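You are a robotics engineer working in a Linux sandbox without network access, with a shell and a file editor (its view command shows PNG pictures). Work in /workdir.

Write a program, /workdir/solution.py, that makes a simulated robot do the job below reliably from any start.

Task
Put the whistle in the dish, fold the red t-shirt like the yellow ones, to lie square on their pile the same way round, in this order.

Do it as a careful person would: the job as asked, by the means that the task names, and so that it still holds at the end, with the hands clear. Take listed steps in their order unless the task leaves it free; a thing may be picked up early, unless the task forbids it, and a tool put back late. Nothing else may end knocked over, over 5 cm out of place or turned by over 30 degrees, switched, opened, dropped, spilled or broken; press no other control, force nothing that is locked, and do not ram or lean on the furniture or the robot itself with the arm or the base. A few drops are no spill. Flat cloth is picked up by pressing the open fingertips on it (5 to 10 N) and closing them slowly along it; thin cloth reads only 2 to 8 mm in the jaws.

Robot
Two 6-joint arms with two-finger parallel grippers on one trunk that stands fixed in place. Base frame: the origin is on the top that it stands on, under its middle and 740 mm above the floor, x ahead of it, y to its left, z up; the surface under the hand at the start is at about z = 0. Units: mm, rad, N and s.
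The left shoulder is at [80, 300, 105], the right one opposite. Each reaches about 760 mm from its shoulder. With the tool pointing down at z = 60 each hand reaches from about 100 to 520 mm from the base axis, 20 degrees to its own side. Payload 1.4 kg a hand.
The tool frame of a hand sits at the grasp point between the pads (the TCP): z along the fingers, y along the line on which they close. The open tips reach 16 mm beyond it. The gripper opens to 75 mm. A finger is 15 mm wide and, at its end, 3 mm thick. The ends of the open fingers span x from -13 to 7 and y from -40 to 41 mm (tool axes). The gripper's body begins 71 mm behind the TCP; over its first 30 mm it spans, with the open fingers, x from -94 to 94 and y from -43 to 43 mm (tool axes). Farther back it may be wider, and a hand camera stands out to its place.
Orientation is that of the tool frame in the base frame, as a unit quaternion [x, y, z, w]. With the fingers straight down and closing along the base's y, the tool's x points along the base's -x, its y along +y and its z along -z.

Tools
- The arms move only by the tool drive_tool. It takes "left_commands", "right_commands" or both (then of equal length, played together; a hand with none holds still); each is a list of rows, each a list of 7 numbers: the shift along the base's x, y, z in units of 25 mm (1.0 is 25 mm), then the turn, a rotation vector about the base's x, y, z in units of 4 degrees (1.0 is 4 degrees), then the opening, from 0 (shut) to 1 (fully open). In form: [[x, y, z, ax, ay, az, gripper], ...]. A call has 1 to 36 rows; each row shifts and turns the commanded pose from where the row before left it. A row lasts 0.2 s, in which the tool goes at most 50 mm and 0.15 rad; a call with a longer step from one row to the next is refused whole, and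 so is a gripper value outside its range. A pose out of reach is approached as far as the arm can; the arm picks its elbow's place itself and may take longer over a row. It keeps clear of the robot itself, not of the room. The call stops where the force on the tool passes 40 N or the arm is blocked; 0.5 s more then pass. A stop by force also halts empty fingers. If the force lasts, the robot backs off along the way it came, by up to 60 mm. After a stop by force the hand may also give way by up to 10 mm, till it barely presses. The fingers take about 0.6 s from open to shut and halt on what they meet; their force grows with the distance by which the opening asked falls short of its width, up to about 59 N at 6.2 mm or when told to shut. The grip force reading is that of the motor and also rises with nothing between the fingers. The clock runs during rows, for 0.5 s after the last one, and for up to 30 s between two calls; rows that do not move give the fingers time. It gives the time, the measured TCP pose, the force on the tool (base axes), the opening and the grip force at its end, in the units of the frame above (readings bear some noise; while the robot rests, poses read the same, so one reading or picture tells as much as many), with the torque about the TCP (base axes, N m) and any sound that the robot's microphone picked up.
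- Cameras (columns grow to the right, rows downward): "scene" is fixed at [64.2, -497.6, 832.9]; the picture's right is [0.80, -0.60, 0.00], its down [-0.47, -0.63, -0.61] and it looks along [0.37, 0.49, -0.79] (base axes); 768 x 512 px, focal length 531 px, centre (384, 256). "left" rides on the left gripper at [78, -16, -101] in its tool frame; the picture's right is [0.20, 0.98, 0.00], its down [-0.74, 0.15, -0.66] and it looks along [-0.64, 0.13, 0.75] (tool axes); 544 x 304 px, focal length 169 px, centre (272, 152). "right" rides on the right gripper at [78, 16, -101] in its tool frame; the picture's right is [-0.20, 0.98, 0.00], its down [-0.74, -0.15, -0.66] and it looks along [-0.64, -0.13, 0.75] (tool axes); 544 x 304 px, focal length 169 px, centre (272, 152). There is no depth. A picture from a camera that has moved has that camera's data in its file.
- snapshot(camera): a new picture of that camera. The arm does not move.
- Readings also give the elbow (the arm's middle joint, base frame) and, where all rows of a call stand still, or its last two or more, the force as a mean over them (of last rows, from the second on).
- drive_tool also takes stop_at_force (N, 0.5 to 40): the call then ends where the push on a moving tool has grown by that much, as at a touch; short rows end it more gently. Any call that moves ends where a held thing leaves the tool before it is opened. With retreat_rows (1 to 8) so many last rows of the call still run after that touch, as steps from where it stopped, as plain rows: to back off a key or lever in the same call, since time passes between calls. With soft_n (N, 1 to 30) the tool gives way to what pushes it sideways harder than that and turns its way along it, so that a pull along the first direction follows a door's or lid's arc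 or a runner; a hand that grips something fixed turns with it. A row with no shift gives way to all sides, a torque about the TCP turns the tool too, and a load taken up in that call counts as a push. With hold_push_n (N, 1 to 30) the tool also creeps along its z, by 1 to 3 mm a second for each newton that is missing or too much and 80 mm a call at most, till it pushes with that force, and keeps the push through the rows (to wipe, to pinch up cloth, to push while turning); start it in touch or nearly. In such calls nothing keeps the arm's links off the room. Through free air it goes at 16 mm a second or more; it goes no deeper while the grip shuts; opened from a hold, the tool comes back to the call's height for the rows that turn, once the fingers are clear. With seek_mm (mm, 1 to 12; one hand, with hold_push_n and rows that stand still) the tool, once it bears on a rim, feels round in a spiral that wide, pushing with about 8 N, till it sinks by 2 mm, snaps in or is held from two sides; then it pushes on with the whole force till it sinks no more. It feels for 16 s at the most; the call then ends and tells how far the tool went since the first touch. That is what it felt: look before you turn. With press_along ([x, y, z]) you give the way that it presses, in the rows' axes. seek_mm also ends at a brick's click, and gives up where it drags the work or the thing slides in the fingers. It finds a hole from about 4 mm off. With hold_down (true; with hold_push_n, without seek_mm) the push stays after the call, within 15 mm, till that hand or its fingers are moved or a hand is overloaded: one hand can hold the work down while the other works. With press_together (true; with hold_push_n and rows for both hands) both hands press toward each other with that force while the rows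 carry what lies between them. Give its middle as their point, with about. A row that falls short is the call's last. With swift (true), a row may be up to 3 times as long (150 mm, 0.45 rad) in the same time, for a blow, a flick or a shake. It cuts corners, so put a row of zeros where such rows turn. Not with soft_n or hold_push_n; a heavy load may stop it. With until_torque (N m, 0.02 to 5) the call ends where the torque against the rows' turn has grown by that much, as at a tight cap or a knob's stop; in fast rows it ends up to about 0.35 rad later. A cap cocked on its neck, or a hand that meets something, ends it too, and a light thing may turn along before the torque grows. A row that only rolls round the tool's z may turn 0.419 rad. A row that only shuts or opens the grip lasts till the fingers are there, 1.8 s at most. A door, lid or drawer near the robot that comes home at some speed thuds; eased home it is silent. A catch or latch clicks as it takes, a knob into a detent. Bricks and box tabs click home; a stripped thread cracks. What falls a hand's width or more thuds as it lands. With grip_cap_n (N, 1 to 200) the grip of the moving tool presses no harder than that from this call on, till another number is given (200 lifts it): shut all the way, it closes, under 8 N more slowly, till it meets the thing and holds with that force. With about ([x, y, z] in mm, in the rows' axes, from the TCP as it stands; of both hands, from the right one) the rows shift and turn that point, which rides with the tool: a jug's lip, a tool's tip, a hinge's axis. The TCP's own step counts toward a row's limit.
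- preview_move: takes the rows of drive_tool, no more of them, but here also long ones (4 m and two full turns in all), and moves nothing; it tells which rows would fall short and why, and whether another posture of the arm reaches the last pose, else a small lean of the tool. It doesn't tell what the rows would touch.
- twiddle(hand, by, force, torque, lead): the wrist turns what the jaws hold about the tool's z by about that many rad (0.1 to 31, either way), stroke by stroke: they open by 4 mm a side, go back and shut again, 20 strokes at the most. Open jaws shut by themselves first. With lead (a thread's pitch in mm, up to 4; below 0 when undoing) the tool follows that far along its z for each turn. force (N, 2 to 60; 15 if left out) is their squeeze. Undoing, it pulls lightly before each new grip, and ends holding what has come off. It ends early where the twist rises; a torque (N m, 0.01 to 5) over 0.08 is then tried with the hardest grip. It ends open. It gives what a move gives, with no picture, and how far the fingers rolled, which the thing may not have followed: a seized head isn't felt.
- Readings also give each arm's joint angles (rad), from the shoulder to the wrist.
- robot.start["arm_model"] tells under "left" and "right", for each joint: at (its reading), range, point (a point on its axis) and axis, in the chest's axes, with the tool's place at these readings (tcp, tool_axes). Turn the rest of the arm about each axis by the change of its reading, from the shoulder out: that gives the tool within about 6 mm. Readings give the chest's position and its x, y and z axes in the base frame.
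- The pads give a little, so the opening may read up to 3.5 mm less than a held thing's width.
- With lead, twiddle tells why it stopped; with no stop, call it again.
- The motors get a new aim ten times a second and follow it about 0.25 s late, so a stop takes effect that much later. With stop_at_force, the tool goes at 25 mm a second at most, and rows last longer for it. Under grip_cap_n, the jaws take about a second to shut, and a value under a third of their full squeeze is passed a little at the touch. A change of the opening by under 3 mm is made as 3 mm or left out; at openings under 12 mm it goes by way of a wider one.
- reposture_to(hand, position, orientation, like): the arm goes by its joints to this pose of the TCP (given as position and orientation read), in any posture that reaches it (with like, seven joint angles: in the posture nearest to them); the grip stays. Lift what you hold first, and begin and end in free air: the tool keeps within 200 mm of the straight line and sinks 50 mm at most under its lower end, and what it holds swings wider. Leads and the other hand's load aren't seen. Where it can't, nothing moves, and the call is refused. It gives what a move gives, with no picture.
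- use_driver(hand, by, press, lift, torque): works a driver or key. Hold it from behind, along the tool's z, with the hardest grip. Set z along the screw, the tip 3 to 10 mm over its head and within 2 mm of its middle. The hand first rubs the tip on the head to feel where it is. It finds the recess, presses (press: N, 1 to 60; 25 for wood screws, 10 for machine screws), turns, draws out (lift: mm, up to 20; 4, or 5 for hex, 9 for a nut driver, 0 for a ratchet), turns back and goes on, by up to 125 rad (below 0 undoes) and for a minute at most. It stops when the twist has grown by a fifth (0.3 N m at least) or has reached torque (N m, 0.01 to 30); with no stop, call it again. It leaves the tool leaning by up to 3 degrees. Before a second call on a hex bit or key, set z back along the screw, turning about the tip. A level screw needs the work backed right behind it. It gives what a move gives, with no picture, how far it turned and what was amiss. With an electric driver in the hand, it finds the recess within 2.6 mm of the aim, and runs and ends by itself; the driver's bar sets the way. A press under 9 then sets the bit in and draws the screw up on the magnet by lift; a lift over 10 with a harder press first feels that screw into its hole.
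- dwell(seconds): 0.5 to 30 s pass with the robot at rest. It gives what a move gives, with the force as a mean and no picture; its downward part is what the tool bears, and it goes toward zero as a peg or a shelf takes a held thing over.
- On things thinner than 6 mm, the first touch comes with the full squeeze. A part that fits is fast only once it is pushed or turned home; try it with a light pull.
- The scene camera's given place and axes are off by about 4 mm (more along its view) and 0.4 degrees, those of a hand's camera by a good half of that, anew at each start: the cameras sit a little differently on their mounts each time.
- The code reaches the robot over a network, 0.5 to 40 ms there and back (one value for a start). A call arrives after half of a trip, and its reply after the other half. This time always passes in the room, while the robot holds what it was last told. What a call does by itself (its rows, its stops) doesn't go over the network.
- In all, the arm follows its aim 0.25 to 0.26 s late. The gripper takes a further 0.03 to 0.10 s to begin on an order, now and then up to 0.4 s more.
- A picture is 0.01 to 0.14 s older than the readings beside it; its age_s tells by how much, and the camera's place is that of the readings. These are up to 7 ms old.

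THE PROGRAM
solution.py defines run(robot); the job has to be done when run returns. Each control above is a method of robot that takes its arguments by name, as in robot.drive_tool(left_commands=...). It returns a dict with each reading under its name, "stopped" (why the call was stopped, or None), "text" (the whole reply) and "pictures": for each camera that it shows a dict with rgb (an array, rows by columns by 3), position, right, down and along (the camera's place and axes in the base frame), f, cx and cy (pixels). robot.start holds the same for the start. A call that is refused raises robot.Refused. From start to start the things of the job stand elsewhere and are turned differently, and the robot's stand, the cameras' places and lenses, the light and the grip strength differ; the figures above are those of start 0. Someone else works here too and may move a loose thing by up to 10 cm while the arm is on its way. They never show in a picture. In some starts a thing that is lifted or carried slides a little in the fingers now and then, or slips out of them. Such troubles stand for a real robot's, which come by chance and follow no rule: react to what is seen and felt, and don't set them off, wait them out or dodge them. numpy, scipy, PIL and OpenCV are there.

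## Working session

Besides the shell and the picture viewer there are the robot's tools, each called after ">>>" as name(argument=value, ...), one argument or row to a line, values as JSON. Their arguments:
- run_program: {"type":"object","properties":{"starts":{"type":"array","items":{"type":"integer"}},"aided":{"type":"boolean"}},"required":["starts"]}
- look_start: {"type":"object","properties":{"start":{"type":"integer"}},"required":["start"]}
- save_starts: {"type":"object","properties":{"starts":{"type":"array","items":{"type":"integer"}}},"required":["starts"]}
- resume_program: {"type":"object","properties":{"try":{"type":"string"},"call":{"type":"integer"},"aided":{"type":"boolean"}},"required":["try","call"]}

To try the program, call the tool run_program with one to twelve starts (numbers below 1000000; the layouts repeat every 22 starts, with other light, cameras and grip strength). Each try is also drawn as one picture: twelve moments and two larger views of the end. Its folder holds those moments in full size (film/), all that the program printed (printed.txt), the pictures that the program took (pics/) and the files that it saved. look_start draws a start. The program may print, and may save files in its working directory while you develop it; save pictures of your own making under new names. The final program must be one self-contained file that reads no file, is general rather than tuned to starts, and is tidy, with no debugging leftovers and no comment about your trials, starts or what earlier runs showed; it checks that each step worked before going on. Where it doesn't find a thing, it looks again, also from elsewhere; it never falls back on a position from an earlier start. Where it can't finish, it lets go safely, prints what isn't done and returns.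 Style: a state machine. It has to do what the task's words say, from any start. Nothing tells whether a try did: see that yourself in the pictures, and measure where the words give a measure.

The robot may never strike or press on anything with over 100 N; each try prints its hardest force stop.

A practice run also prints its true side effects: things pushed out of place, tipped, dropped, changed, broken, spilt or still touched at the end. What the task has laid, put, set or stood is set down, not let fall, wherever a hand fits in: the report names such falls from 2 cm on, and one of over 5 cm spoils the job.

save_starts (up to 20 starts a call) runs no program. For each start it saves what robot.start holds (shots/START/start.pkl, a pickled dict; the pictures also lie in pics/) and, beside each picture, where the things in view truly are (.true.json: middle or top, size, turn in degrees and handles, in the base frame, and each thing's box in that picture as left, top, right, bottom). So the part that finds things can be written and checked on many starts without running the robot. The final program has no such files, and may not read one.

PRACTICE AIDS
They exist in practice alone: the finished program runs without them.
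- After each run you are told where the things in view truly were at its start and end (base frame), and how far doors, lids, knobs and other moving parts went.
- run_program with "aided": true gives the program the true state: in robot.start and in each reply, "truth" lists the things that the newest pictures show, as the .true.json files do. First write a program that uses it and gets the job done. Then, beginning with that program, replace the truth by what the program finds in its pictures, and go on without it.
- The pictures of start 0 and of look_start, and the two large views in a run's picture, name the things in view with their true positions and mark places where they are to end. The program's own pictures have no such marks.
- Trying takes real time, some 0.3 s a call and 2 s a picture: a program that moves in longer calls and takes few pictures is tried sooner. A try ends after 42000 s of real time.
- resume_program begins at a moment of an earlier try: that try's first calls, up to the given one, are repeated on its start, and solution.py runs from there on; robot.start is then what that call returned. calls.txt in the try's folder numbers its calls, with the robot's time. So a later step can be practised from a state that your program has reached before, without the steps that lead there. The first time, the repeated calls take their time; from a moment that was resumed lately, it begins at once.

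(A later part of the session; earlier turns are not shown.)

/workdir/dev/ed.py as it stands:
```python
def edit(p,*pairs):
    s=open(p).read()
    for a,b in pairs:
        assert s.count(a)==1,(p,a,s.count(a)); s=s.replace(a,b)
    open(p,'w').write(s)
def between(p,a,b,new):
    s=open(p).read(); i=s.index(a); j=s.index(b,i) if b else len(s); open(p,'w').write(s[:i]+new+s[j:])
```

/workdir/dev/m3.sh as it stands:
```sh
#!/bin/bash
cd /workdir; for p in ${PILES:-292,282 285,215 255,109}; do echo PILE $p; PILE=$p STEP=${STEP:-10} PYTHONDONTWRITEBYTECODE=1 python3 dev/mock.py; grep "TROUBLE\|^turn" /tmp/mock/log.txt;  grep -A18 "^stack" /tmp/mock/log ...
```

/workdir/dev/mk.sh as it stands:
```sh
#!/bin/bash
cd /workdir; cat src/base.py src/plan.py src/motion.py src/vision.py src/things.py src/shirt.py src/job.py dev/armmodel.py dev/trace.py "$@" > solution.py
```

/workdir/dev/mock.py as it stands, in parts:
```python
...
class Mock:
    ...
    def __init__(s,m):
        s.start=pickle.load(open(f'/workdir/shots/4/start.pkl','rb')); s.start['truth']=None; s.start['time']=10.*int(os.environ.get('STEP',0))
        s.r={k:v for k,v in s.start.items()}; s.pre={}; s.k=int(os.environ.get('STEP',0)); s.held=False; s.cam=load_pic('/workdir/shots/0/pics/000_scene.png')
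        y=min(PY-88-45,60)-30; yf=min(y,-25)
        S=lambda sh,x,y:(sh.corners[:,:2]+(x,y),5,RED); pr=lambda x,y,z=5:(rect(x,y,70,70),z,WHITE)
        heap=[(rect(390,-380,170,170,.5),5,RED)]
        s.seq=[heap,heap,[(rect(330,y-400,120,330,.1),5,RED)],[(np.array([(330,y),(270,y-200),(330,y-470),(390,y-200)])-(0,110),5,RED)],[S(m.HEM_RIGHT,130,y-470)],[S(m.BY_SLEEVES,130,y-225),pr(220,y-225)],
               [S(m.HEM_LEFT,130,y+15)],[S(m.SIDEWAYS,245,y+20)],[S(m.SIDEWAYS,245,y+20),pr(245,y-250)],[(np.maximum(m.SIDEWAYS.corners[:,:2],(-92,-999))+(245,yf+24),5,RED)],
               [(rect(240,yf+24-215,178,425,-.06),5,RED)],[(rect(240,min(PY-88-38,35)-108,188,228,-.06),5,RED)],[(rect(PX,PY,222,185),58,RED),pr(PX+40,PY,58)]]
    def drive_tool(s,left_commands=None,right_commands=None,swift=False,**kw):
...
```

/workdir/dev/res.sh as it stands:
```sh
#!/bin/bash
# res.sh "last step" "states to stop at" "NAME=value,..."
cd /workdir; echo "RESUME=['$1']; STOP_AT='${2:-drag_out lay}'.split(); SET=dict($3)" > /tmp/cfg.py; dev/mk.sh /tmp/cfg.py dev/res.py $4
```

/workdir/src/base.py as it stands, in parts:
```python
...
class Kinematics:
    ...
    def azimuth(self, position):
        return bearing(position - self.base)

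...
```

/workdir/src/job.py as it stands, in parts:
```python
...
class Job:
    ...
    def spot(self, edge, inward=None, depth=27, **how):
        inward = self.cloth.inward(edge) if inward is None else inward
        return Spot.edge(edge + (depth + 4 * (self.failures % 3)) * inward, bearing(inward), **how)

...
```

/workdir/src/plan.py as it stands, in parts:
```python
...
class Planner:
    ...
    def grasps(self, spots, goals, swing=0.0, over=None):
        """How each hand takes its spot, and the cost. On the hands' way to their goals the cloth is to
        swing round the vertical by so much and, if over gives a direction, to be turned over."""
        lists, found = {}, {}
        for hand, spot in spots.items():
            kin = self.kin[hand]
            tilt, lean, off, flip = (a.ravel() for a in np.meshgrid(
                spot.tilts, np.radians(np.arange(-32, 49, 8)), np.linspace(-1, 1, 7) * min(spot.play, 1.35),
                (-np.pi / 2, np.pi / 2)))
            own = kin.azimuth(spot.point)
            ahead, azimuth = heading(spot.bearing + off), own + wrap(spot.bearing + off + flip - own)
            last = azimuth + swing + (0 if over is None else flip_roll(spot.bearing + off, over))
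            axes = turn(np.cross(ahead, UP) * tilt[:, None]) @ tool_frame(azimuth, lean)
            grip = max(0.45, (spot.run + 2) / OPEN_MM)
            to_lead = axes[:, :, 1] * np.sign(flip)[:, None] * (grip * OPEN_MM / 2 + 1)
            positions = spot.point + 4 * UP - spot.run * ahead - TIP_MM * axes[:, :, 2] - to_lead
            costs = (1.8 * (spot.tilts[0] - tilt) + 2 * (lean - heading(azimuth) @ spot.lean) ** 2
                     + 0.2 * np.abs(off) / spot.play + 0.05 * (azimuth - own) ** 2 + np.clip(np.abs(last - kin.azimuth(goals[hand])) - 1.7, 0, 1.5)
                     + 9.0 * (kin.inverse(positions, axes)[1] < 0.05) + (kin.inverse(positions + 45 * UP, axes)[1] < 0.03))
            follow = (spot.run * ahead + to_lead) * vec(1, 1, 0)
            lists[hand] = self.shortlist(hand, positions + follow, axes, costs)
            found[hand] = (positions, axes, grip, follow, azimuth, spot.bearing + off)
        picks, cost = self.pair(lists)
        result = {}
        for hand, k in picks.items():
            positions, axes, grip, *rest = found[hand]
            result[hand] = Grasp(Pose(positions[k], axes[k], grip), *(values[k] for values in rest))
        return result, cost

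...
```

```bash
cd /workdir && export PYTHONDONTWRITEBYTECODE=1; sed -i 's/rect(240,yf+24-215,178,425,-.06)/rect(240,yf+24-215,164,425,-.06)/; s/min(PY-88-38,35)-108,188,228/min(PY-88-38,35)-108,178,222/' dev/mock.py; dev/res.sh "second side" "drag_out lay" "" && for p in 285,209 262,121; do PILE=$p python3 dev/mock.py; grep "STATE\|TROUBLE\|ON PILE\|^option first\|^turn\|^stack" /tmp/mock/log.txt | tail -14 | cut -c1-150; done; mkdir -p dev/old/src_056 && cp src/*.py dev/old/src_056/
```

```text
MOCK step 10 call 178: arms -16 (row 4/5) pile 77 self 135
MOCK step 10 call 179: arms -4 (row 0/15) pile 72 self 135
MOCK step 11 call 205: arms 15 (row 4/7) pile 7 self 168
MOCK step 11 call 206: arms 23 (row 1/12) pile 7 self 169
option first side [[371,28],[329,-328]] 0.18
STATE lay
STATE inspect
STATE fold_second_side
turn [[371,-25,0],[461,-299,0]] {left:[261,-29,15] right:[189,-308,15]} [0,0,0] 0.56 0
STATE inspect
STATE fold_in_half
turn [[312,-33,0],[191,-26,0]] {left:[304,-379,20] right:[176,-372,20]} [48,240,0] 1.82 3.53
STATE inspect
STATE stack
stack [[311,4,0],[191,11,0]] 191 <285,209 0d 222x185> [366,208,73] 1.89 0.08
STATE check_pile
ON PILE <285,208 -0d 221x184> <285,209 0d 222x185> 0.30
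STATE find_whistle
MOCK step 10 call 176: arms 16 (row 3/6) pile 20 self 145
MOCK step 10 call 177: arms 16 (row 11/12) pile 20 self 171
MOCK step 10 call 178: arms 16 (row 0/4) pile 28 self 112
MOCK step 11 call 204: arms 27 (row 4/7) pile -6 self 189
MOCK step 11 call 205: arms 27 (row 0/12) pile -6 self 187
MOCK step 11 call 209: arms 34 (row 0/2) pile -3 self 182
option first side [[371,-45],[330,-400]] 0.26
STATE lay
STATE inspect
STATE fold_second_side
turn [[371,-40,0],[461,-317,0]] {left:[261,-44,15] right:[189,-326,15]} [0,0,0] 0.57 0
STATE inspect
STATE fold_in_half
turn [[312,-51,0],[191,-43,-0]] {left:[303,-396,20] right:[176,-388,20]} [40,197,0] 3.08 0.54
STATE inspect
STATE stack
stack [[310,-36,0],[190,-31,0]] 191 <262,120 0d 222x182> [344,121,73] 4.53 0.60
STATE check_pile
ON PILE <263,121 -0d 221x184> <262,120 0d 222x182> 0.32
STATE find_whistle
```

```bash
cd /workdir && for s in 198 199 200 202 203 204 208 209; do grep -A40 "STATE fold_in_half" runs/055_start$s/log.txt | grep -A18 "^turn" | grep "^turn\|^   " | sed -n '1,4p;$p' | cut -c1-150; done; grep -A40 "STATE fold_in_half" /tmp/mock/log.txt | grep -A18 "^turn" | grep "^turn\|^   " | sed -n '1,4p;$p' | cut -c1-150
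```

```text
turn [[280,-41,0],[161,-41,-0]] {left:[296,-385,20] right:[171,-389,20]} [27,256,0] 2.26 0.14
      l [277,-10,6] z[-0.40,-0.20,-0.90] y[-0.40,0.90,0] r [152,-16,8] z[-0.10,-0.10,-1] y[-0.30,0.90,-0.10]
      l [295,-57,105] z[0,-0.20,-1] y[-0.40,0.90,-0.20] r [158,-68,105] z[0.30,-0.10,-0.90] y[-0.60,0.70,-0.30]
      l [297,-15,105] z[0,-0.20,-1] y[-0.40,0.90,-0.20] r [163,-22,105] z[0.30,-0.10,-0.90] y[-0.60,0.70,-0.30]
      l [334,-112,20] z[0.40,0,-0.90] y[0.40,0.90,0.20] r [198,-133,20] z[0.30,0.70,-0.70] y[0.50,0.50,0.70]
turn [[274,-46,0],[167,-38,-0]] {left:[273,-386,20] right:[160,-382,20]} [44,252,0] 2.50 0.43
      l [265,-31,4] z[-0.40,-0.10,-0.90] y[-0.30,1,-0] r [150,-2,8] z[0,-0.10,-1] y[-0.20,1,-0.10]
      l [279,-81,105] z[0,-0.20,-1] y[-0.30,0.90,-0.20] r [152,-55,105] z[0.30,-0.10,-0.90] y[-0.50,0.80,-0.30]
      l [282,-36,105] z[-0.10,-0.20,-1] y[-0.70,0.70,-0.10] r [159,-10,105] z[0.20,0.10,-1] y[-0.60,0.80,-0.10]
      l [322,-137,20] z[0.30,-0.20,-0.90] y[0.50,0.80,0] r [200,-124,20] z[0.20,0.60,-0.70] y[0.60,0.50,0.60]
turn [[288,-46,0],[172,-36,-0]] {left:[287,-369,20] right:[164,-367,20]} [39,241,0] 1.64 0.05
      l [279,-31,4] z[-0.40,-0.10,-0.90] y[-0.30,1,-0] r [152,-2,6] z[0,-0,-1] y[-0.30,0.90,-0]
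      l [290,-80,102] z[0,-0.20,-1] y[-0.30,0.90,-0.20] r [157,-53,104] z[0.30,-0.10,-0.90] y[-0.60,0.70,-0.30]
      l [296,-36,102] z[0,-0.10,-1] y[-0.30,0.90,-0.10] r [163,-10,104] z[0.40,0,-0.90] y[-0.60,0.70,-0.20]
      l [327,-133,20] z[0.30,-0.20,-0.90] y[0.60,0.80,0] r [197,-120,20] z[0.30,0.60,-0.70] y[0.60,0.50,0.60]
turn [[306,-25,0],[179,-31,0]] {left:[284,-382,20] right:[151,-369,20]} [57,240,0] 1.95 0.68
      l [290,-9,9] z[-0.50,-0.30,-0.80] y[-0.30,0.90,-0.20] r [161,-11,8] z[-0,-0.20,-1] y[-0.20,1,-0.10]
      l [297,-61,105] z[-0.30,-0.50,-0.80] y[-0.30,0.90,-0.40] r [163,-61,105] z[0.10,-0.20,-1] y[-0.60,0.80,-0.20]
      l [306,-18,105] z[-0.20,-0.30,-0.90] y[-0.30,0.90,-0.20] r [173,-19,105] z[0.30,-0.10,-0.90] y[-0.60,0.80,-0.30]
      l [329,-146,20] z[0.30,-0.20,-0.90] y[0.60,0.80,0.10] r [201,-127,20] z[0.30,0.50,-0.80] y[0.60,0.60,0.60]
turn [[290,-43,0],[174,-46,-0]] {left:[298,-387,20] right:[176,-388,20]} [33,254,0] 1.70 0.54
      l [276,-29,4] z[-0.40,-0.20,-0.90] y[-0.40,0.90,0] r [171,-29,8] z[0.10,-0.20,-1] y[-0.40,0.90,-0.20]
      l [286,-79,105] z[-0.10,-0.30,-0.90] y[-0.40,0.90,-0.30] r [176,-79,105] z[0.40,-0.30,-0.90] y[-0.60,0.70,-0.50]
      l [293,-33,105] z[0,-0.20,-1] y[-0.40,0.90,-0.20] r [182,-34,105] z[0.50,-0.20,-0.80] y[-0.50,0.70,-0.50]
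      l [323,-138,20] z[0.30,-0.20,-0.90] y[0.50,0.80,0] r [210,-136,20] z[0.30,0.60,-0.70] y[0.50,0.50,0.60]
turn [[291,-41,0],[177,-28,0]] {left:[282,-389,20] right:[161,-384,20]} [44,250,0] 1.48 0.18
      l [276,-18,6] z[-0.40,-0.20,-0.90] y[-0.30,0.90,-0.10] r [164,-10,8] z[0,-0.20,-1] y[-0.30,0.90,-0.20]
      l [286,-71,105] z[-0.20,-0.40,-0.90] y[-0.30,0.90,-0.30] r [168,-61,105] z[0.20,-0.30,-0.90] y[-0.60,0.70,-0.40]
      l [293,-25,105] z[-0.20,-0.30,-0.90] y[-0.30,0.90,-0.20] r [175,-18,105] z[0.50,-0.10,-0.90] y[-0.60,0.70,-0.40]
      l [320,-138,20] z[0.30,-0.20,-0.90] y[0.60,0.80,0] r [202,-131,20] z[0.30,0.50,-0.80] y[0.60,0.60,0.60]
turn [[286,-91,0],[164,-79,-0]] {left:[301,-413,20] right:[173,-416,20]} [25,213,0] 0.94 0.13
      l [268,-67,4] z[-0.10,-0,-1] y[-0.40,0.90,0] r [149,-44,9] z[0.20,-0.10,-1] y[-0.40,0.90,-0.10]
      l [283,-117,102] z[0,-0.20,-1] y[-0.40,0.90,-0.20] r [154,-95,105] z[0.30,-0.10,-0.90] y[-0.60,0.70,-0.30]
      l [287,-70,102] z[0,-0.10,-1] y[-0.40,0.90,-0.10] r [159,-49,105] z[0.40,0,-0.90] y[-0.70,0.70,-0.20]
      l [321,-197,20] z[0.30,-0.30,-0.90] y[0.20,0.90,-0.30] r [193,-196,20] z[-0.10,0.60,-0.80] y[0.40,0.80,0.50]
turn [[291,-46,0],[180,-41,-0]] {left:[294,-385,20] right:[177,-384,20]} [37,253,0] 1.70 0.56
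      l [276,-21,4] z[-0.40,-0.20,-0.90] y[-0.40,0.90,-0] r [175,-18,8] z[0,-0.20,-1] y[-0.40,0.90,-0.20]
      l [286,-74,105] z[-0.20,-0.40,-0.90] y[-0.40,0.90,-0.30] r [179,-68,105] z[0.20,-0.30,-0.90] y[-0.60,0.70,-0.40]
      l [293,-26,105] z[-0.10,-0.20,-1] y[-0.30,0.90,-0.10] r [186,-23,105] z[0.50,-0.10,-0.90] y[-0.60,0.70,-0.40]
      l [324,-131,20] z[0.30,-0.20,-0.90] y[0.60,0.80,0] r [215,-124,20] z[0.30,0.60,-0.70] y[0.60,0.50,0.60]
turn [[312,-51,0],[191,-43,-0]] {left:[303,-396,20] right:[176,-388,20]} [40,197,0] 3.08 0.54
      l [308,-30,4] z[-0,0,-1] y[-0.20,1,0] r [185,-22,8] z[0.20,-0.10,-1] y[-0.30,0.90,-0.20]
      l [314,-81,105] z[0,-0.20,-1] y[-0.60,0.80,-0.20] r [187,-73,105] z[0.30,-0.10,-0.90] y[-0.60,0.80,-0.30]
      l [323,-39,105] z[0,-0.10,-1] y[-0.60,0.80,-0.10] r [196,-30,105] z[0.40,0,-0.90] y[-0.60,0.80,-0.20]
      l [343,-200,20] z[0.30,-0.40,-0.90] y[0.50,0.90,-0.20] r [216,-192,20] z[0.30,0.50,-0.80] y[0.60,0.60,0.60]
```

```bash
cd /workdir && export PYTHONDONTWRITEBYTECODE=1; PYTHONPATH=dev python3 - <<'E'
from ed import *
edit('src/plan.py',("""                     + 0.2 * np.abs(off) / spot.play + 0.05 * (azimuth - own) ** 2 + np.clip(np.abs(last - kin.azimuth(goals[hand])) - 1.7, 0, 1.5)
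""","""                     + 0.2 * np.abs(off) / spot.play + 0.05 * (azimuth - own) ** 2
                     + np.clip(np.abs(last - kin.azimuth(goals[hand])) - 1.7, 0, 1.5)
                     + 2.0 * (over is not None) * (np.abs(azimuth - own) > 2.05)
"""))
E
dev/res.sh "first side" "" "" && PILES="292,282 285,209 281,125" STEP=9 L=1p dev/m3.sh;  dev/res.sh "second side" "drag_out lay" ""; cp src/*.py dev/old/src_056/
```

```text
PILE 292,282
MOCK step 10 call 44: arms 17 (row 3/6) pile 71 self 157
MOCK step 10 call 45: arms 22 (row 0/12) pile 68 self 189
MOCK step 11 call 71: arms 15 (row 4/7) pile 71 self 158
turn [[371,-25,0],[461,-299,0]] {left:[261,-29,15] right:[189,-308,15]} [0,0,0] 0.56 0
turn [[312,-33,0],[191,-26,0]] {left:[304,-379,20] right:[176,-372,20]} [48,240,0] 1.90 0.73
stack [[311,4,0],[191,11,0]] 191 <292,281 0d 222x185> [374,281,73] 1.89 0
PILE 285,209
MOCK step 10 call 44: arms 17 (row 3/6) pile 48 self 157
MOCK step 10 call 45: arms 22 (row 0/12) pile 50 self 189
MOCK step 10 call 52: arms 19 (row 1/17) pile 70 self 22
MOCK step 11 call 73: arms 15 (row 4/7) pile 7 self 168
MOCK step 11 call 74: arms 23 (row 1/12) pile 7 self 169
turn [[371,-25,0],[461,-299,0]] {left:[261,-29,15] right:[189,-308,15]} [0,0,0] 0.56 0
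turn [[312,-33,0],[191,-26,0]] {left:[304,-379,20] right:[176,-372,20]} [48,240,0] 1.90 0.73
stack [[311,4,0],[191,11,0]] 191 <285,209 0d 222x185> [366,208,73] 1.89 0.03
PILE 281,125
MOCK step 10 call 44: arms 16 (row 3/6) pile 19 self 147
MOCK step 10 call 45: arms 16 (row 11/12) pile 19 self 175
MOCK step 10 call 46: arms 16 (row 0/4) pile 28 self 115
MOCK step 11 call 73: arms 5 (row 6/7) pile 17 self 155
MOCK step 11 call 74: arms 5 (row 11/12) pile 17 self 191
MOCK step 11 call 78: arms 5 (row 0/3) pile 15 self 146
MOCK step 11 call 79: arms 4 (row 5/24) pile 38 self 104
turn [[371,-38,0],[461,-312,0]] {left:[261,-41,15] right:[189,-321,15]} [0,0,0] 0.57 0
turn [[312,-46,0],[190,-38,-0]] {left:[303,-392,20] right:[176,-384,20]} [40,198,0] 3.08 0.05
stack [[310,-34,0],[190,-26,0]] 191 <281,124 0d 220x185> [363,123,73] 4.77 1.47
```

>>> run_program(
  starts=[210,211,212,213,214,215,216,217,218,219,223,229],
  aided=true,
)

```text
start 210: the program ran to its end; ended at 305 s after 215 calls; force stops 0; side effects: none; picture: runs/056_start210/film.png
truly, at the start (base frame, mm): whistle middle [523.0, 129.0, 11.0], turned 111.0 degrees; dish top [512.0, 253.0, 4.0], turned -5.0 degrees; red t-shirt middle [373.0, -298.0, 28.0], its own corners (two of the hem, then the upper outer ends) [[383.0, -239.0, 36.0], [398.0, -294.0, 1.0], [357.0, -350.0, 1.0], [345.0, -194.0, 15.0]], the middle of its top edge [312.0, -292.0, 2.0], 20% lying open; folded yellow t-shirt middle [288.0, 210.0, 39.0], turned 96.0 degrees; folded yellow t-shirt middle [283.0, 209.0, 18.0], turned 95.0 degrees; dish middle [512.0, 253.0, 9.0], turned -5.0 degrees; laundry board middle [287.0, 212.0, 4.0], turned 96.0 degrees
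truly, at the end (base frame, mm): whistle middle [517.0, 247.0, 15.0], turned 177.0 degrees; dish top [512.0, 253.0, 4.0], turned -5.0 degrees; red t-shirt middle [305.0, 211.0, 67.0], its own corners (two of the hem, then the upper outer ends) [[244.0, 139.0, 51.0], [258.0, 276.0, 63.0], [256.0, 152.0, 61.0], [242.0, 252.0, 68.0]], the middle of its top edge [195.0, 221.0, 51.0], 27% lying open; folded yellow t-shirt middle [288.0, 210.0, 39.0], turned 96.0 degrees
truly, parts that move: bedside lamp switch slides from 0 (shut) to 2 (open) mm: -0 at the start, -0 to -0 on the way, -0 at the end

start 211: the program ran to its end; ended at 755 s after 502 calls; force stops 0; side effects: none; picture: runs/056_start211/film.png
truly, at the start (base frame, mm): whistle middle [522.0, 154.0, 11.0], turned 64.0 degrees; dish top [533.0, 294.0, 4.0], turned 86.0 degrees; red t-shirt middle [383.0, -329.0, 28.0], its own corners (two of the hem, then the upper outer ends) [[389.0, -269.0, 36.0], [408.0, -323.0, 1.0], [371.0, -382.0, 1.0], [349.0, -227.0, 15.0]], the middle of its top edge [322.0, -327.0, 2.0], 20% lying open; folded yellow t-shirt middle [309.0, 186.0, 39.0], turned 95.0 degrees; folded yellow t-shirt middle [303.0, 185.0, 18.0], turned 94.0 degrees; dish middle [533.0, 294.0, 9.0], turned 86.0 degrees; laundry board middle [308.0, 187.0, 4.0], turned 95.0 degrees
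truly, at the end (base frame, mm): red t-shirt middle [258.0, -235.0, 7.0], its own corners (two of the hem, then the upper outer ends) [[223.0, -4.0, 8.0], [317.0, -94.0, 2.0], [433.0, -319.0, 3.0], [273.0, -319.0, 10.0]], the middle of its top edge [223.0, -431.0, 6.0], 62% lying open; folded yellow t-shirt middle [309.0, 186.0, 39.0], turned 95.0 degrees; folded yellow t-shirt middle [303.0, 185.0, 18.0], turned 94.0 degrees
truly, parts that move: bedside lamp switch slides from 0 (shut) to 2 (open) mm: -0 at the start, -0 to -0 on the way, -0 at the end
Not done: the red t-shirt does not lie neatly folded on the pile.

start 212: the program ran to its end; ended at 513 s after 346 calls; force stops 0; side effects: none; picture: runs/056_start212/film.png
truly, at the start (base frame, mm): whistle middle [481.0, 145.0, 11.0], turned 117.0 degrees; dish top [509.0, 265.0, 4.0], turned 18.0 degrees; red t-shirt middle [352.0, -320.0, 28.0], its own corners (two of the hem, then the upper outer ends) [[348.0, -260.0, 36.0], [375.0, -310.0, 1.0], [348.0, -374.0, 1.0], [301.0, -225.0, 15.0]], the middle of its top edge [292.0, -328.0, 2.0], 20% lying open; folded yellow t-shirt middle [292.0, 208.0, 39.0], turned 87.0 degrees; dish middle [509.0, 265.0, 9.0], turned 18.0 degrees; folded yellow t-shirt middle [289.0, 214.0, 18.0], turned 86.0 degrees; laundry board middle [291.0, 210.0, 4.0], turned 86.0 degrees
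truly, at the end (base frame, mm): whistle middle [518.0, 268.0, 15.0], turned -163.0 degrees; dish top [509.0, 265.0, 4.0], turned 18.0 degrees; red t-shirt middle [326.0, 202.0, 64.0], its own corners (two of the hem, then the upper outer ends) [[236.0, 140.0, 55.0], [292.0, 304.0, 61.0], [250.0, 202.0, 51.0], [303.0, 214.0, 70.0]], the middle of its top edge [206.0, 205.0, 51.0], 31% lying open; folded yellow t-shirt middle [292.0, 208.0, 39.0], turned 87.0 degrees
truly, parts that move: bedside lamp switch slides from 0 (shut) to 2 (open) mm: -0 at the start, -0 to -0 on the way, -0 at the end
Not done: the red t-shirt does not lie neatly folded on the pile.

start 213: the program ran to its end; ended at 739 s after 477 calls; force stops 0; side effects: none; picture: runs/056_start213/film.png
truly, at the start (base frame, mm): whistle middle [513.0, 160.0, 11.0], turned 110.0 degrees; dish top [523.0, 291.0, 4.0], turned 91.0 degrees; red t-shirt middle [409.0, -349.0, 28.0], its own corners (two of the hem, then the upper outer ends) [[401.0, -289.0, 36.0], [432.0, -337.0, 1.0], [409.0, -404.0, 1.0], [352.0, -258.0, 15.0]], the middle of its top edge [350.0, -361.0, 2.0], 20% lying open; dish middle [523.0, 291.0, 9.0], turned 91.0 degrees; folded yellow t-shirt middle [285.0, 182.0, 39.0], turned 83.0 degrees; folded yellow t-shirt middle [283.0, 191.0, 18.0], turned 82.0 degrees; laundry board middle [284.0, 183.0, 4.0], turned 82.0 degrees
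truly, at the end (base frame, mm): whistle middle [525.0, 275.0, 15.0], turned 89.0 degrees; dish top [523.0, 291.0, 4.0], turned 91.0 degrees; red t-shirt middle [283.0, -224.0, 8.0], its own corners (two of the hem, then the upper outer ends) [[421.0, -25.0, 2.0], [188.0, 14.0, 8.0], [300.0, -321.0, 10.0], [430.0, -294.0, 3.0]], the middle of its top edge [197.0, -400.0, 6.0], 69% lying open; folded yellow t-shirt middle [285.0, 182.0, 39.0], turned 83.0 degrees
truly, parts that move: bedside lamp switch slides from 0 (shut) to 2 (open) mm: -0 at the start, -0 to -0 on the way, -0 at the end
Not done: the red t-shirt does not lie neatly folded on the pile.

start 214: the program ran to its end; ended at 640 s after 469 calls; force stops 0; side effects: none; picture: runs/056_start214/film.png
truly, at the start (base frame, mm): whistle middle [514.0, 116.0, 11.0], turned 83.0 degrees; dish top [521.0, 293.0, 4.0], turned 102.0 degrees; red t-shirt middle [303.0, -384.0, 28.0], its own corners (two of the hem, then the upper outer ends) [[305.0, -324.0, 36.0], [328.0, -376.0, 1.0], [295.0, -438.0, 1.0], [262.0, -285.0, 15.0]], the middle of its top edge [243.0, -386.0, 2.0], 20% lying open; folded yellow t-shirt middle [296.0, 243.0, 39.0], turned 89.0 degrees; folded yellow t-shirt middle [293.0, 247.0, 18.0], turned 88.0 degrees; laundry board middle [295.0, 244.0, 4.0], turned 88.0 degrees; dish middle [521.0, 293.0, 9.0], turned 102.0 degrees
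truly, at the end (base frame, mm): whistle middle [524.0, 294.0, 15.0], turned 100.0 degrees; dish top [521.0, 293.0, 4.0], turned 102.0 degrees; red t-shirt middle [325.0, 243.0, 64.0], its own corners (two of the hem, then the upper outer ends) [[251.0, 201.0, 57.0], [258.0, 326.0, 73.0], [274.0, 188.0, 59.0], [290.0, 268.0, 60.0]], the middle of its top edge [207.0, 247.0, 54.0], 27% lying open; folded yellow t-shirt middle [296.0, 243.0, 39.0], turned 89.0 degrees; folded yellow t-shirt middle [293.0, 247.0, 18.0], turned 88.0 degrees
truly, parts that move: bedside lamp switch slides from 0 (shut) to 2 (open) mm: -0 at the start, -0 to -0 on the way, -0 at the end
Not done: the red t-shirt does not lie neatly folded on the pile.

start 215: the program ran to its end; ended at 592 s after 443 calls; force stops 0; side effects: none; picture: runs/056_start215/film.png
truly, at the start (base frame, mm): whistle middle [532.0, 151.0, 11.0], turned 69.0 degrees; dish top [520.0, 258.0, 4.0], turned 89.0 degrees; red t-shirt middle [416.0, -367.0, 28.0], its own corners (two of the hem, then the upper outer ends) [[412.0, -307.0, 36.0], [439.0, -357.0, 1.0], [413.0, -421.0, 1.0], [365.0, -272.0, 15.0]], the middle of its top edge [356.0, -375.0, 2.0], 20% lying open; folded yellow t-shirt middle [299.0, 209.0, 39.0], turned 82.0 degrees; folded yellow t-shirt middle [297.0, 219.0, 18.0], turned 81.0 degrees; dish middle [520.0, 258.0, 9.0], turned 89.0 degrees; laundry board middle [298.0, 211.0, 4.0], turned 82.0 degrees
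truly, at the end (base frame, mm): whistle middle [519.0, 255.0, 15.0], turned 87.0 degrees; dish top [520.0, 258.0, 4.0], turned 89.0 degrees; red t-shirt middle [313.0, 204.0, 66.0], its own corners (two of the hem, then the upper outer ends) [[236.0, 166.0, 51.0], [306.0, 270.0, 56.0], [255.0, 204.0, 64.0], [282.0, 250.0, 65.0]], the middle of its top edge [184.0, 234.0, 50.0], 29% lying open; folded yellow t-shirt middle [299.0, 210.0, 39.0], turned 82.0 degrees; folded yellow t-shirt middle [297.0, 220.0, 18.0], turned 81.0 degrees
truly, parts that move: bedside lamp switch slides from 0 (shut) to 2 (open) mm: -0 at the start, -0 to -0 on the way, -0 at the end

start 216: the program ran to its end; ended at 695 s after 453 calls; force stops 0; side effects: none; picture: runs/056_start216/film.png
truly, at the start (base frame, mm): whistle middle [518.0, 153.0, 11.0], turned 118.0 degrees; dish top [495.0, 270.0, 4.0], turned -95.0 degrees; red t-shirt middle [360.0, -314.0, 28.0], its own corners (two of the hem, then the upper outer ends) [[355.0, -254.0, 36.0], [383.0, -303.0, 1.0], [358.0, -369.0, 1.0], [307.0, -220.0, 15.0]], the middle of its top edge [300.0, -323.0, 2.0], 20% lying open; folded yellow t-shirt middle [302.0, 257.0, 39.0], turned 91.0 degrees; folded yellow t-shirt middle [299.0, 261.0, 18.0], turned 90.0 degrees; dish middle [495.0, 270.0, 9.0], turned -95.0 degrees; laundry board middle [301.0, 259.0, 4.0], turned 90.0 degrees
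truly, at the end (base frame, mm): whistle middle [498.0, 269.0, 15.0], turned 87.0 degrees; dish top [495.0, 270.0, 4.0], turned -95.0 degrees; red t-shirt middle [275.0, -198.0, 8.0], its own corners (two of the hem, then the upper outer ends) [[308.0, -13.0, 2.0], [164.0, 20.0, 22.0], [279.0, -289.0, 6.0], [496.0, -309.0, 7.0]], the middle of its top edge [245.0, -398.0, 6.0], 70% lying open; folded yellow t-shirt middle [302.0, 258.0, 39.0], turned 90.0 degrees
truly, parts that move: bedside lamp switch slides from 0 (shut) to 2 (open) mm: -0 at the start, -0 to -0 on the way, -0 at the end
Not done: the red t-shirt does not lie neatly folded on the pile.

start 217: the program ran to its end; ended at 501 s after 340 calls; force stops 0; side effects: none; picture: runs/056_start217/film.png
truly, at the start (base frame, mm): whistle middle [505.0, 189.0, 11.0], turned 104.0 degrees; dish top [514.0, 327.0, 4.0], turned 88.0 degrees; red t-shirt middle [407.0, -368.0, 28.0], its own corners (two of the hem, then the upper outer ends) [[434.0, -314.0, 36.0], [432.0, -371.0, 1.0], [376.0, -413.0, 1.0], [412.0, -260.0, 15.0]], the middle of its top edge [351.0, -344.0, 2.0], 20% lying open; folded yellow t-shirt middle [301.0, 232.0, 39.0], turned 87.0 degrees; folded yellow t-shirt middle [298.0, 238.0, 18.0], turned 86.0 degrees; laundry board middle [300.0, 233.0, 4.0], turned 87.0 degrees; dish middle [514.0, 327.0, 9.0], turned 88.0 degrees
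truly, at the end (base frame, mm): whistle middle [515.0, 326.0, 15.0], turned 87.0 degrees; dish top [514.0, 327.0, 4.0], turned 88.0 degrees; red t-shirt middle [321.0, 237.0, 65.0], its own corners (two of the hem, then the upper outer ends) [[239.0, 168.0, 51.0], [272.0, 298.0, 58.0], [254.0, 224.0, 52.0], [243.0, 254.0, 53.0]], the middle of its top edge [198.0, 254.0, 51.0], 30% lying open; folded yellow t-shirt middle [301.0, 232.0, 39.0], turned 87.0 degrees
truly, parts that move: bedside lamp switch slides from 0 (shut) to 2 (open) mm: -0 at the start, -0 to -0 on the way, -0 at the end

start 218: the program ran to its end; ended at 608 s after 415 calls; force stops 0; side effects: none; picture: runs/056_start218/film.png
truly, at the start (base frame, mm): whistle middle [525.0, 163.0, 11.0], turned 112.0 degrees; dish top [531.0, 320.0, 4.0], turned 90.0 degrees; red t-shirt middle [366.0, -228.0, 28.0], its own corners (two of the hem, then the upper outer ends) [[368.0, -168.0, 36.0], [391.0, -220.0, 1.0], [358.0, -282.0, 1.0], [324.0, -129.0, 15.0]], the middle of its top edge [306.0, -230.0, 2.0], 20% lying open; folded yellow t-shirt middle [309.0, 268.0, 39.0], turned 88.0 degrees; folded yellow t-shirt middle [306.0, 273.0, 18.0], turned 88.0 degrees; laundry board middle [308.0, 269.0, 4.0], turned 88.0 degrees; dish middle [531.0, 320.0, 9.0], turned 90.0 degrees
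truly, at the end (base frame, mm): whistle middle [537.0, 319.0, 15.0], turned 93.0 degrees; dish top [531.0, 320.0, 4.0], turned 90.0 degrees; red t-shirt middle [340.0, 264.0, 66.0], its own corners (two of the hem, then the upper outer ends) [[268.0, 233.0, 51.0], [292.0, 335.0, 59.0], [250.0, 255.0, 51.0], [300.0, 283.0, 74.0]], the middle of its top edge [213.0, 240.0, 51.0], 29% lying open; folded yellow t-shirt middle [310.0, 269.0, 39.0], turned 89.0 degrees
truly, parts that move: bedside lamp switch slides from 0 (shut) to 2 (open) mm: -0 at the start, -0 to -0 on the way, -0 at the end
Not done: the red t-shirt does not lie neatly folded on the pile.

start 219: the program ran to its end; ended at 859 s after 560 calls; force stops 0; side effects: none; picture: runs/056_start219/film.png
truly, at the start (base frame, mm): whistle middle [483.0, 165.0, 11.0], turned 97.0 degrees; dish top [510.0, 302.0, 4.0], turned 168.0 degrees; red t-shirt middle [359.0, -272.0, 28.0], its own corners (two of the hem, then the upper outer ends) [[376.0, -214.0, 36.0], [385.0, -271.0, 1.0], [338.0, -322.0, 1.0], [343.0, -165.0, 15.0]], the middle of its top edge [300.0, -259.0, 2.0], 20% lying open; folded yellow t-shirt middle [292.0, 282.0, 39.0], turned 92.0 degrees; folded yellow t-shirt middle [286.0, 284.0, 18.0], turned 91.0 degrees; laundry board middle [291.0, 284.0, 4.0], turned 92.0 degrees; dish middle [510.0, 302.0, 9.0], turned 168.0 degrees
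truly, at the end (base frame, mm): whistle middle [522.0, 307.0, 15.0], turned -10.0 degrees; dish top [510.0, 302.0, 4.0], turned 168.0 degrees; red t-shirt middle [317.0, 280.0, 63.0], its own corners (two of the hem, then the upper outer ends) [[242.0, 223.0, 62.0], [252.0, 373.0, 60.0], [251.0, 230.0, 58.0], [284.0, 326.0, 66.0]], the middle of its top edge [193.0, 275.0, 51.0], 29% lying open; folded yellow t-shirt middle [292.0, 282.0, 39.0], turned 92.0 degrees
truly, parts that move: bedside lamp switch slides from 0 (shut) to 2 (open) mm: -0 at the start, -0 to -0 on the way, -0 at the end
Not done: the red t-shirt does not lie neatly folded on the pile.

start 223: the program ran to its end; ended at 767 s after 554 calls; force stops 0; side effects: none; picture: runs/056_start223/film.png
truly, at the start (base frame, mm): whistle middle [435.0, 11.0, 11.0], turned 66.0 degrees; dish top [466.0, 142.0, 4.0], turned 92.0 degrees; red t-shirt middle [318.0, -468.0, 28.0], its own corners (two of the hem, then the upper outer ends) [[312.0, -408.0, 36.0], [341.0, -457.0, 1.0], [317.0, -523.0, 1.0], [263.0, -375.0, 15.0]], the middle of its top edge [258.0, -478.0, 2.0], 20% lying open; dish middle [466.0, 142.0, 9.0], turned 92.0 degrees; folded yellow t-shirt middle [262.0, 121.0, 39.0], turned 92.0 degrees; folded yellow t-shirt middle [256.0, 123.0, 18.0], turned 91.0 degrees; laundry board middle [261.0, 123.0, 4.0], turned 92.0 degrees
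truly, at the end (base frame, mm): whistle middle [468.0, 140.0, 15.0], turned 94.0 degrees; dish top [466.0, 142.0, 4.0], turned 92.0 degrees; red t-shirt middle [229.0, -264.0, 6.0], its own corners (two of the hem, then the upper outer ends) [[158.0, -59.0, 18.0], [339.0, -59.0, 4.0], [441.0, -392.0, 4.0], [238.0, -341.0, 7.0]], the middle of its top edge [187.0, -451.0, 3.0], 74% lying open
truly, parts that move: bedside lamp switch slides from 0 (shut) to 2 (open) mm: -0 at the start, -0 to -0 on the way, -0 at the end
Not done: the red t-shirt does not lie neatly folded on the pile.

start 229: the program ran to its end; ended at 710 s after 473 calls; force stops 0; side effects: ski tee is still touched; picture: runs/056_start229/film.png
truly, at the start (base frame, mm): whistle middle [445.0, 59.0, 11.0], turned 94.0 degrees; dish top [462.0, 223.0, 4.0], turned 87.0 degrees; red t-shirt middle [304.0, -411.0, 28.0], its own corners (two of the hem, then the upper outer ends) [[321.0, -353.0, 36.0], [330.0, -409.0, 1.0], [283.0, -461.0, 1.0], [288.0, -304.0, 15.0]], the middle of its top edge [245.0, -398.0, 2.0], 20% lying open; dish middle [462.0, 223.0, 9.0], turned 87.0 degrees; folded yellow t-shirt middle [255.0, 109.0, 39.0], turned 84.0 degrees; folded yellow t-shirt middle [253.0, 117.0, 18.0], turned 83.0 degrees; laundry board middle [254.0, 111.0, 4.0], turned 83.0 degrees
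truly, at the end (base frame, mm): whistle middle [469.0, 222.0, 15.0], turned 90.0 degrees; dish top [462.0, 223.0, 4.0], turned 87.0 degrees; red t-shirt middle [175.0, -337.0, 10.0], its own corners (two of the hem, then the upper outer ends) [[215.0, -132.0, 4.0], [237.0, -155.0, 2.0], [263.0, -440.0, 6.0], [161.0, -304.0, 41.0]], the middle of its top edge [141.0, -535.0, 6.0], 54% lying open
truly, parts that move: bedside lamp switch slides from 0 (shut) to 2 (open) mm: -0 at the start, -0 to -0 on the way, -0 at the end
Not done: the red t-shirt does not lie neatly folded on the pile.
```

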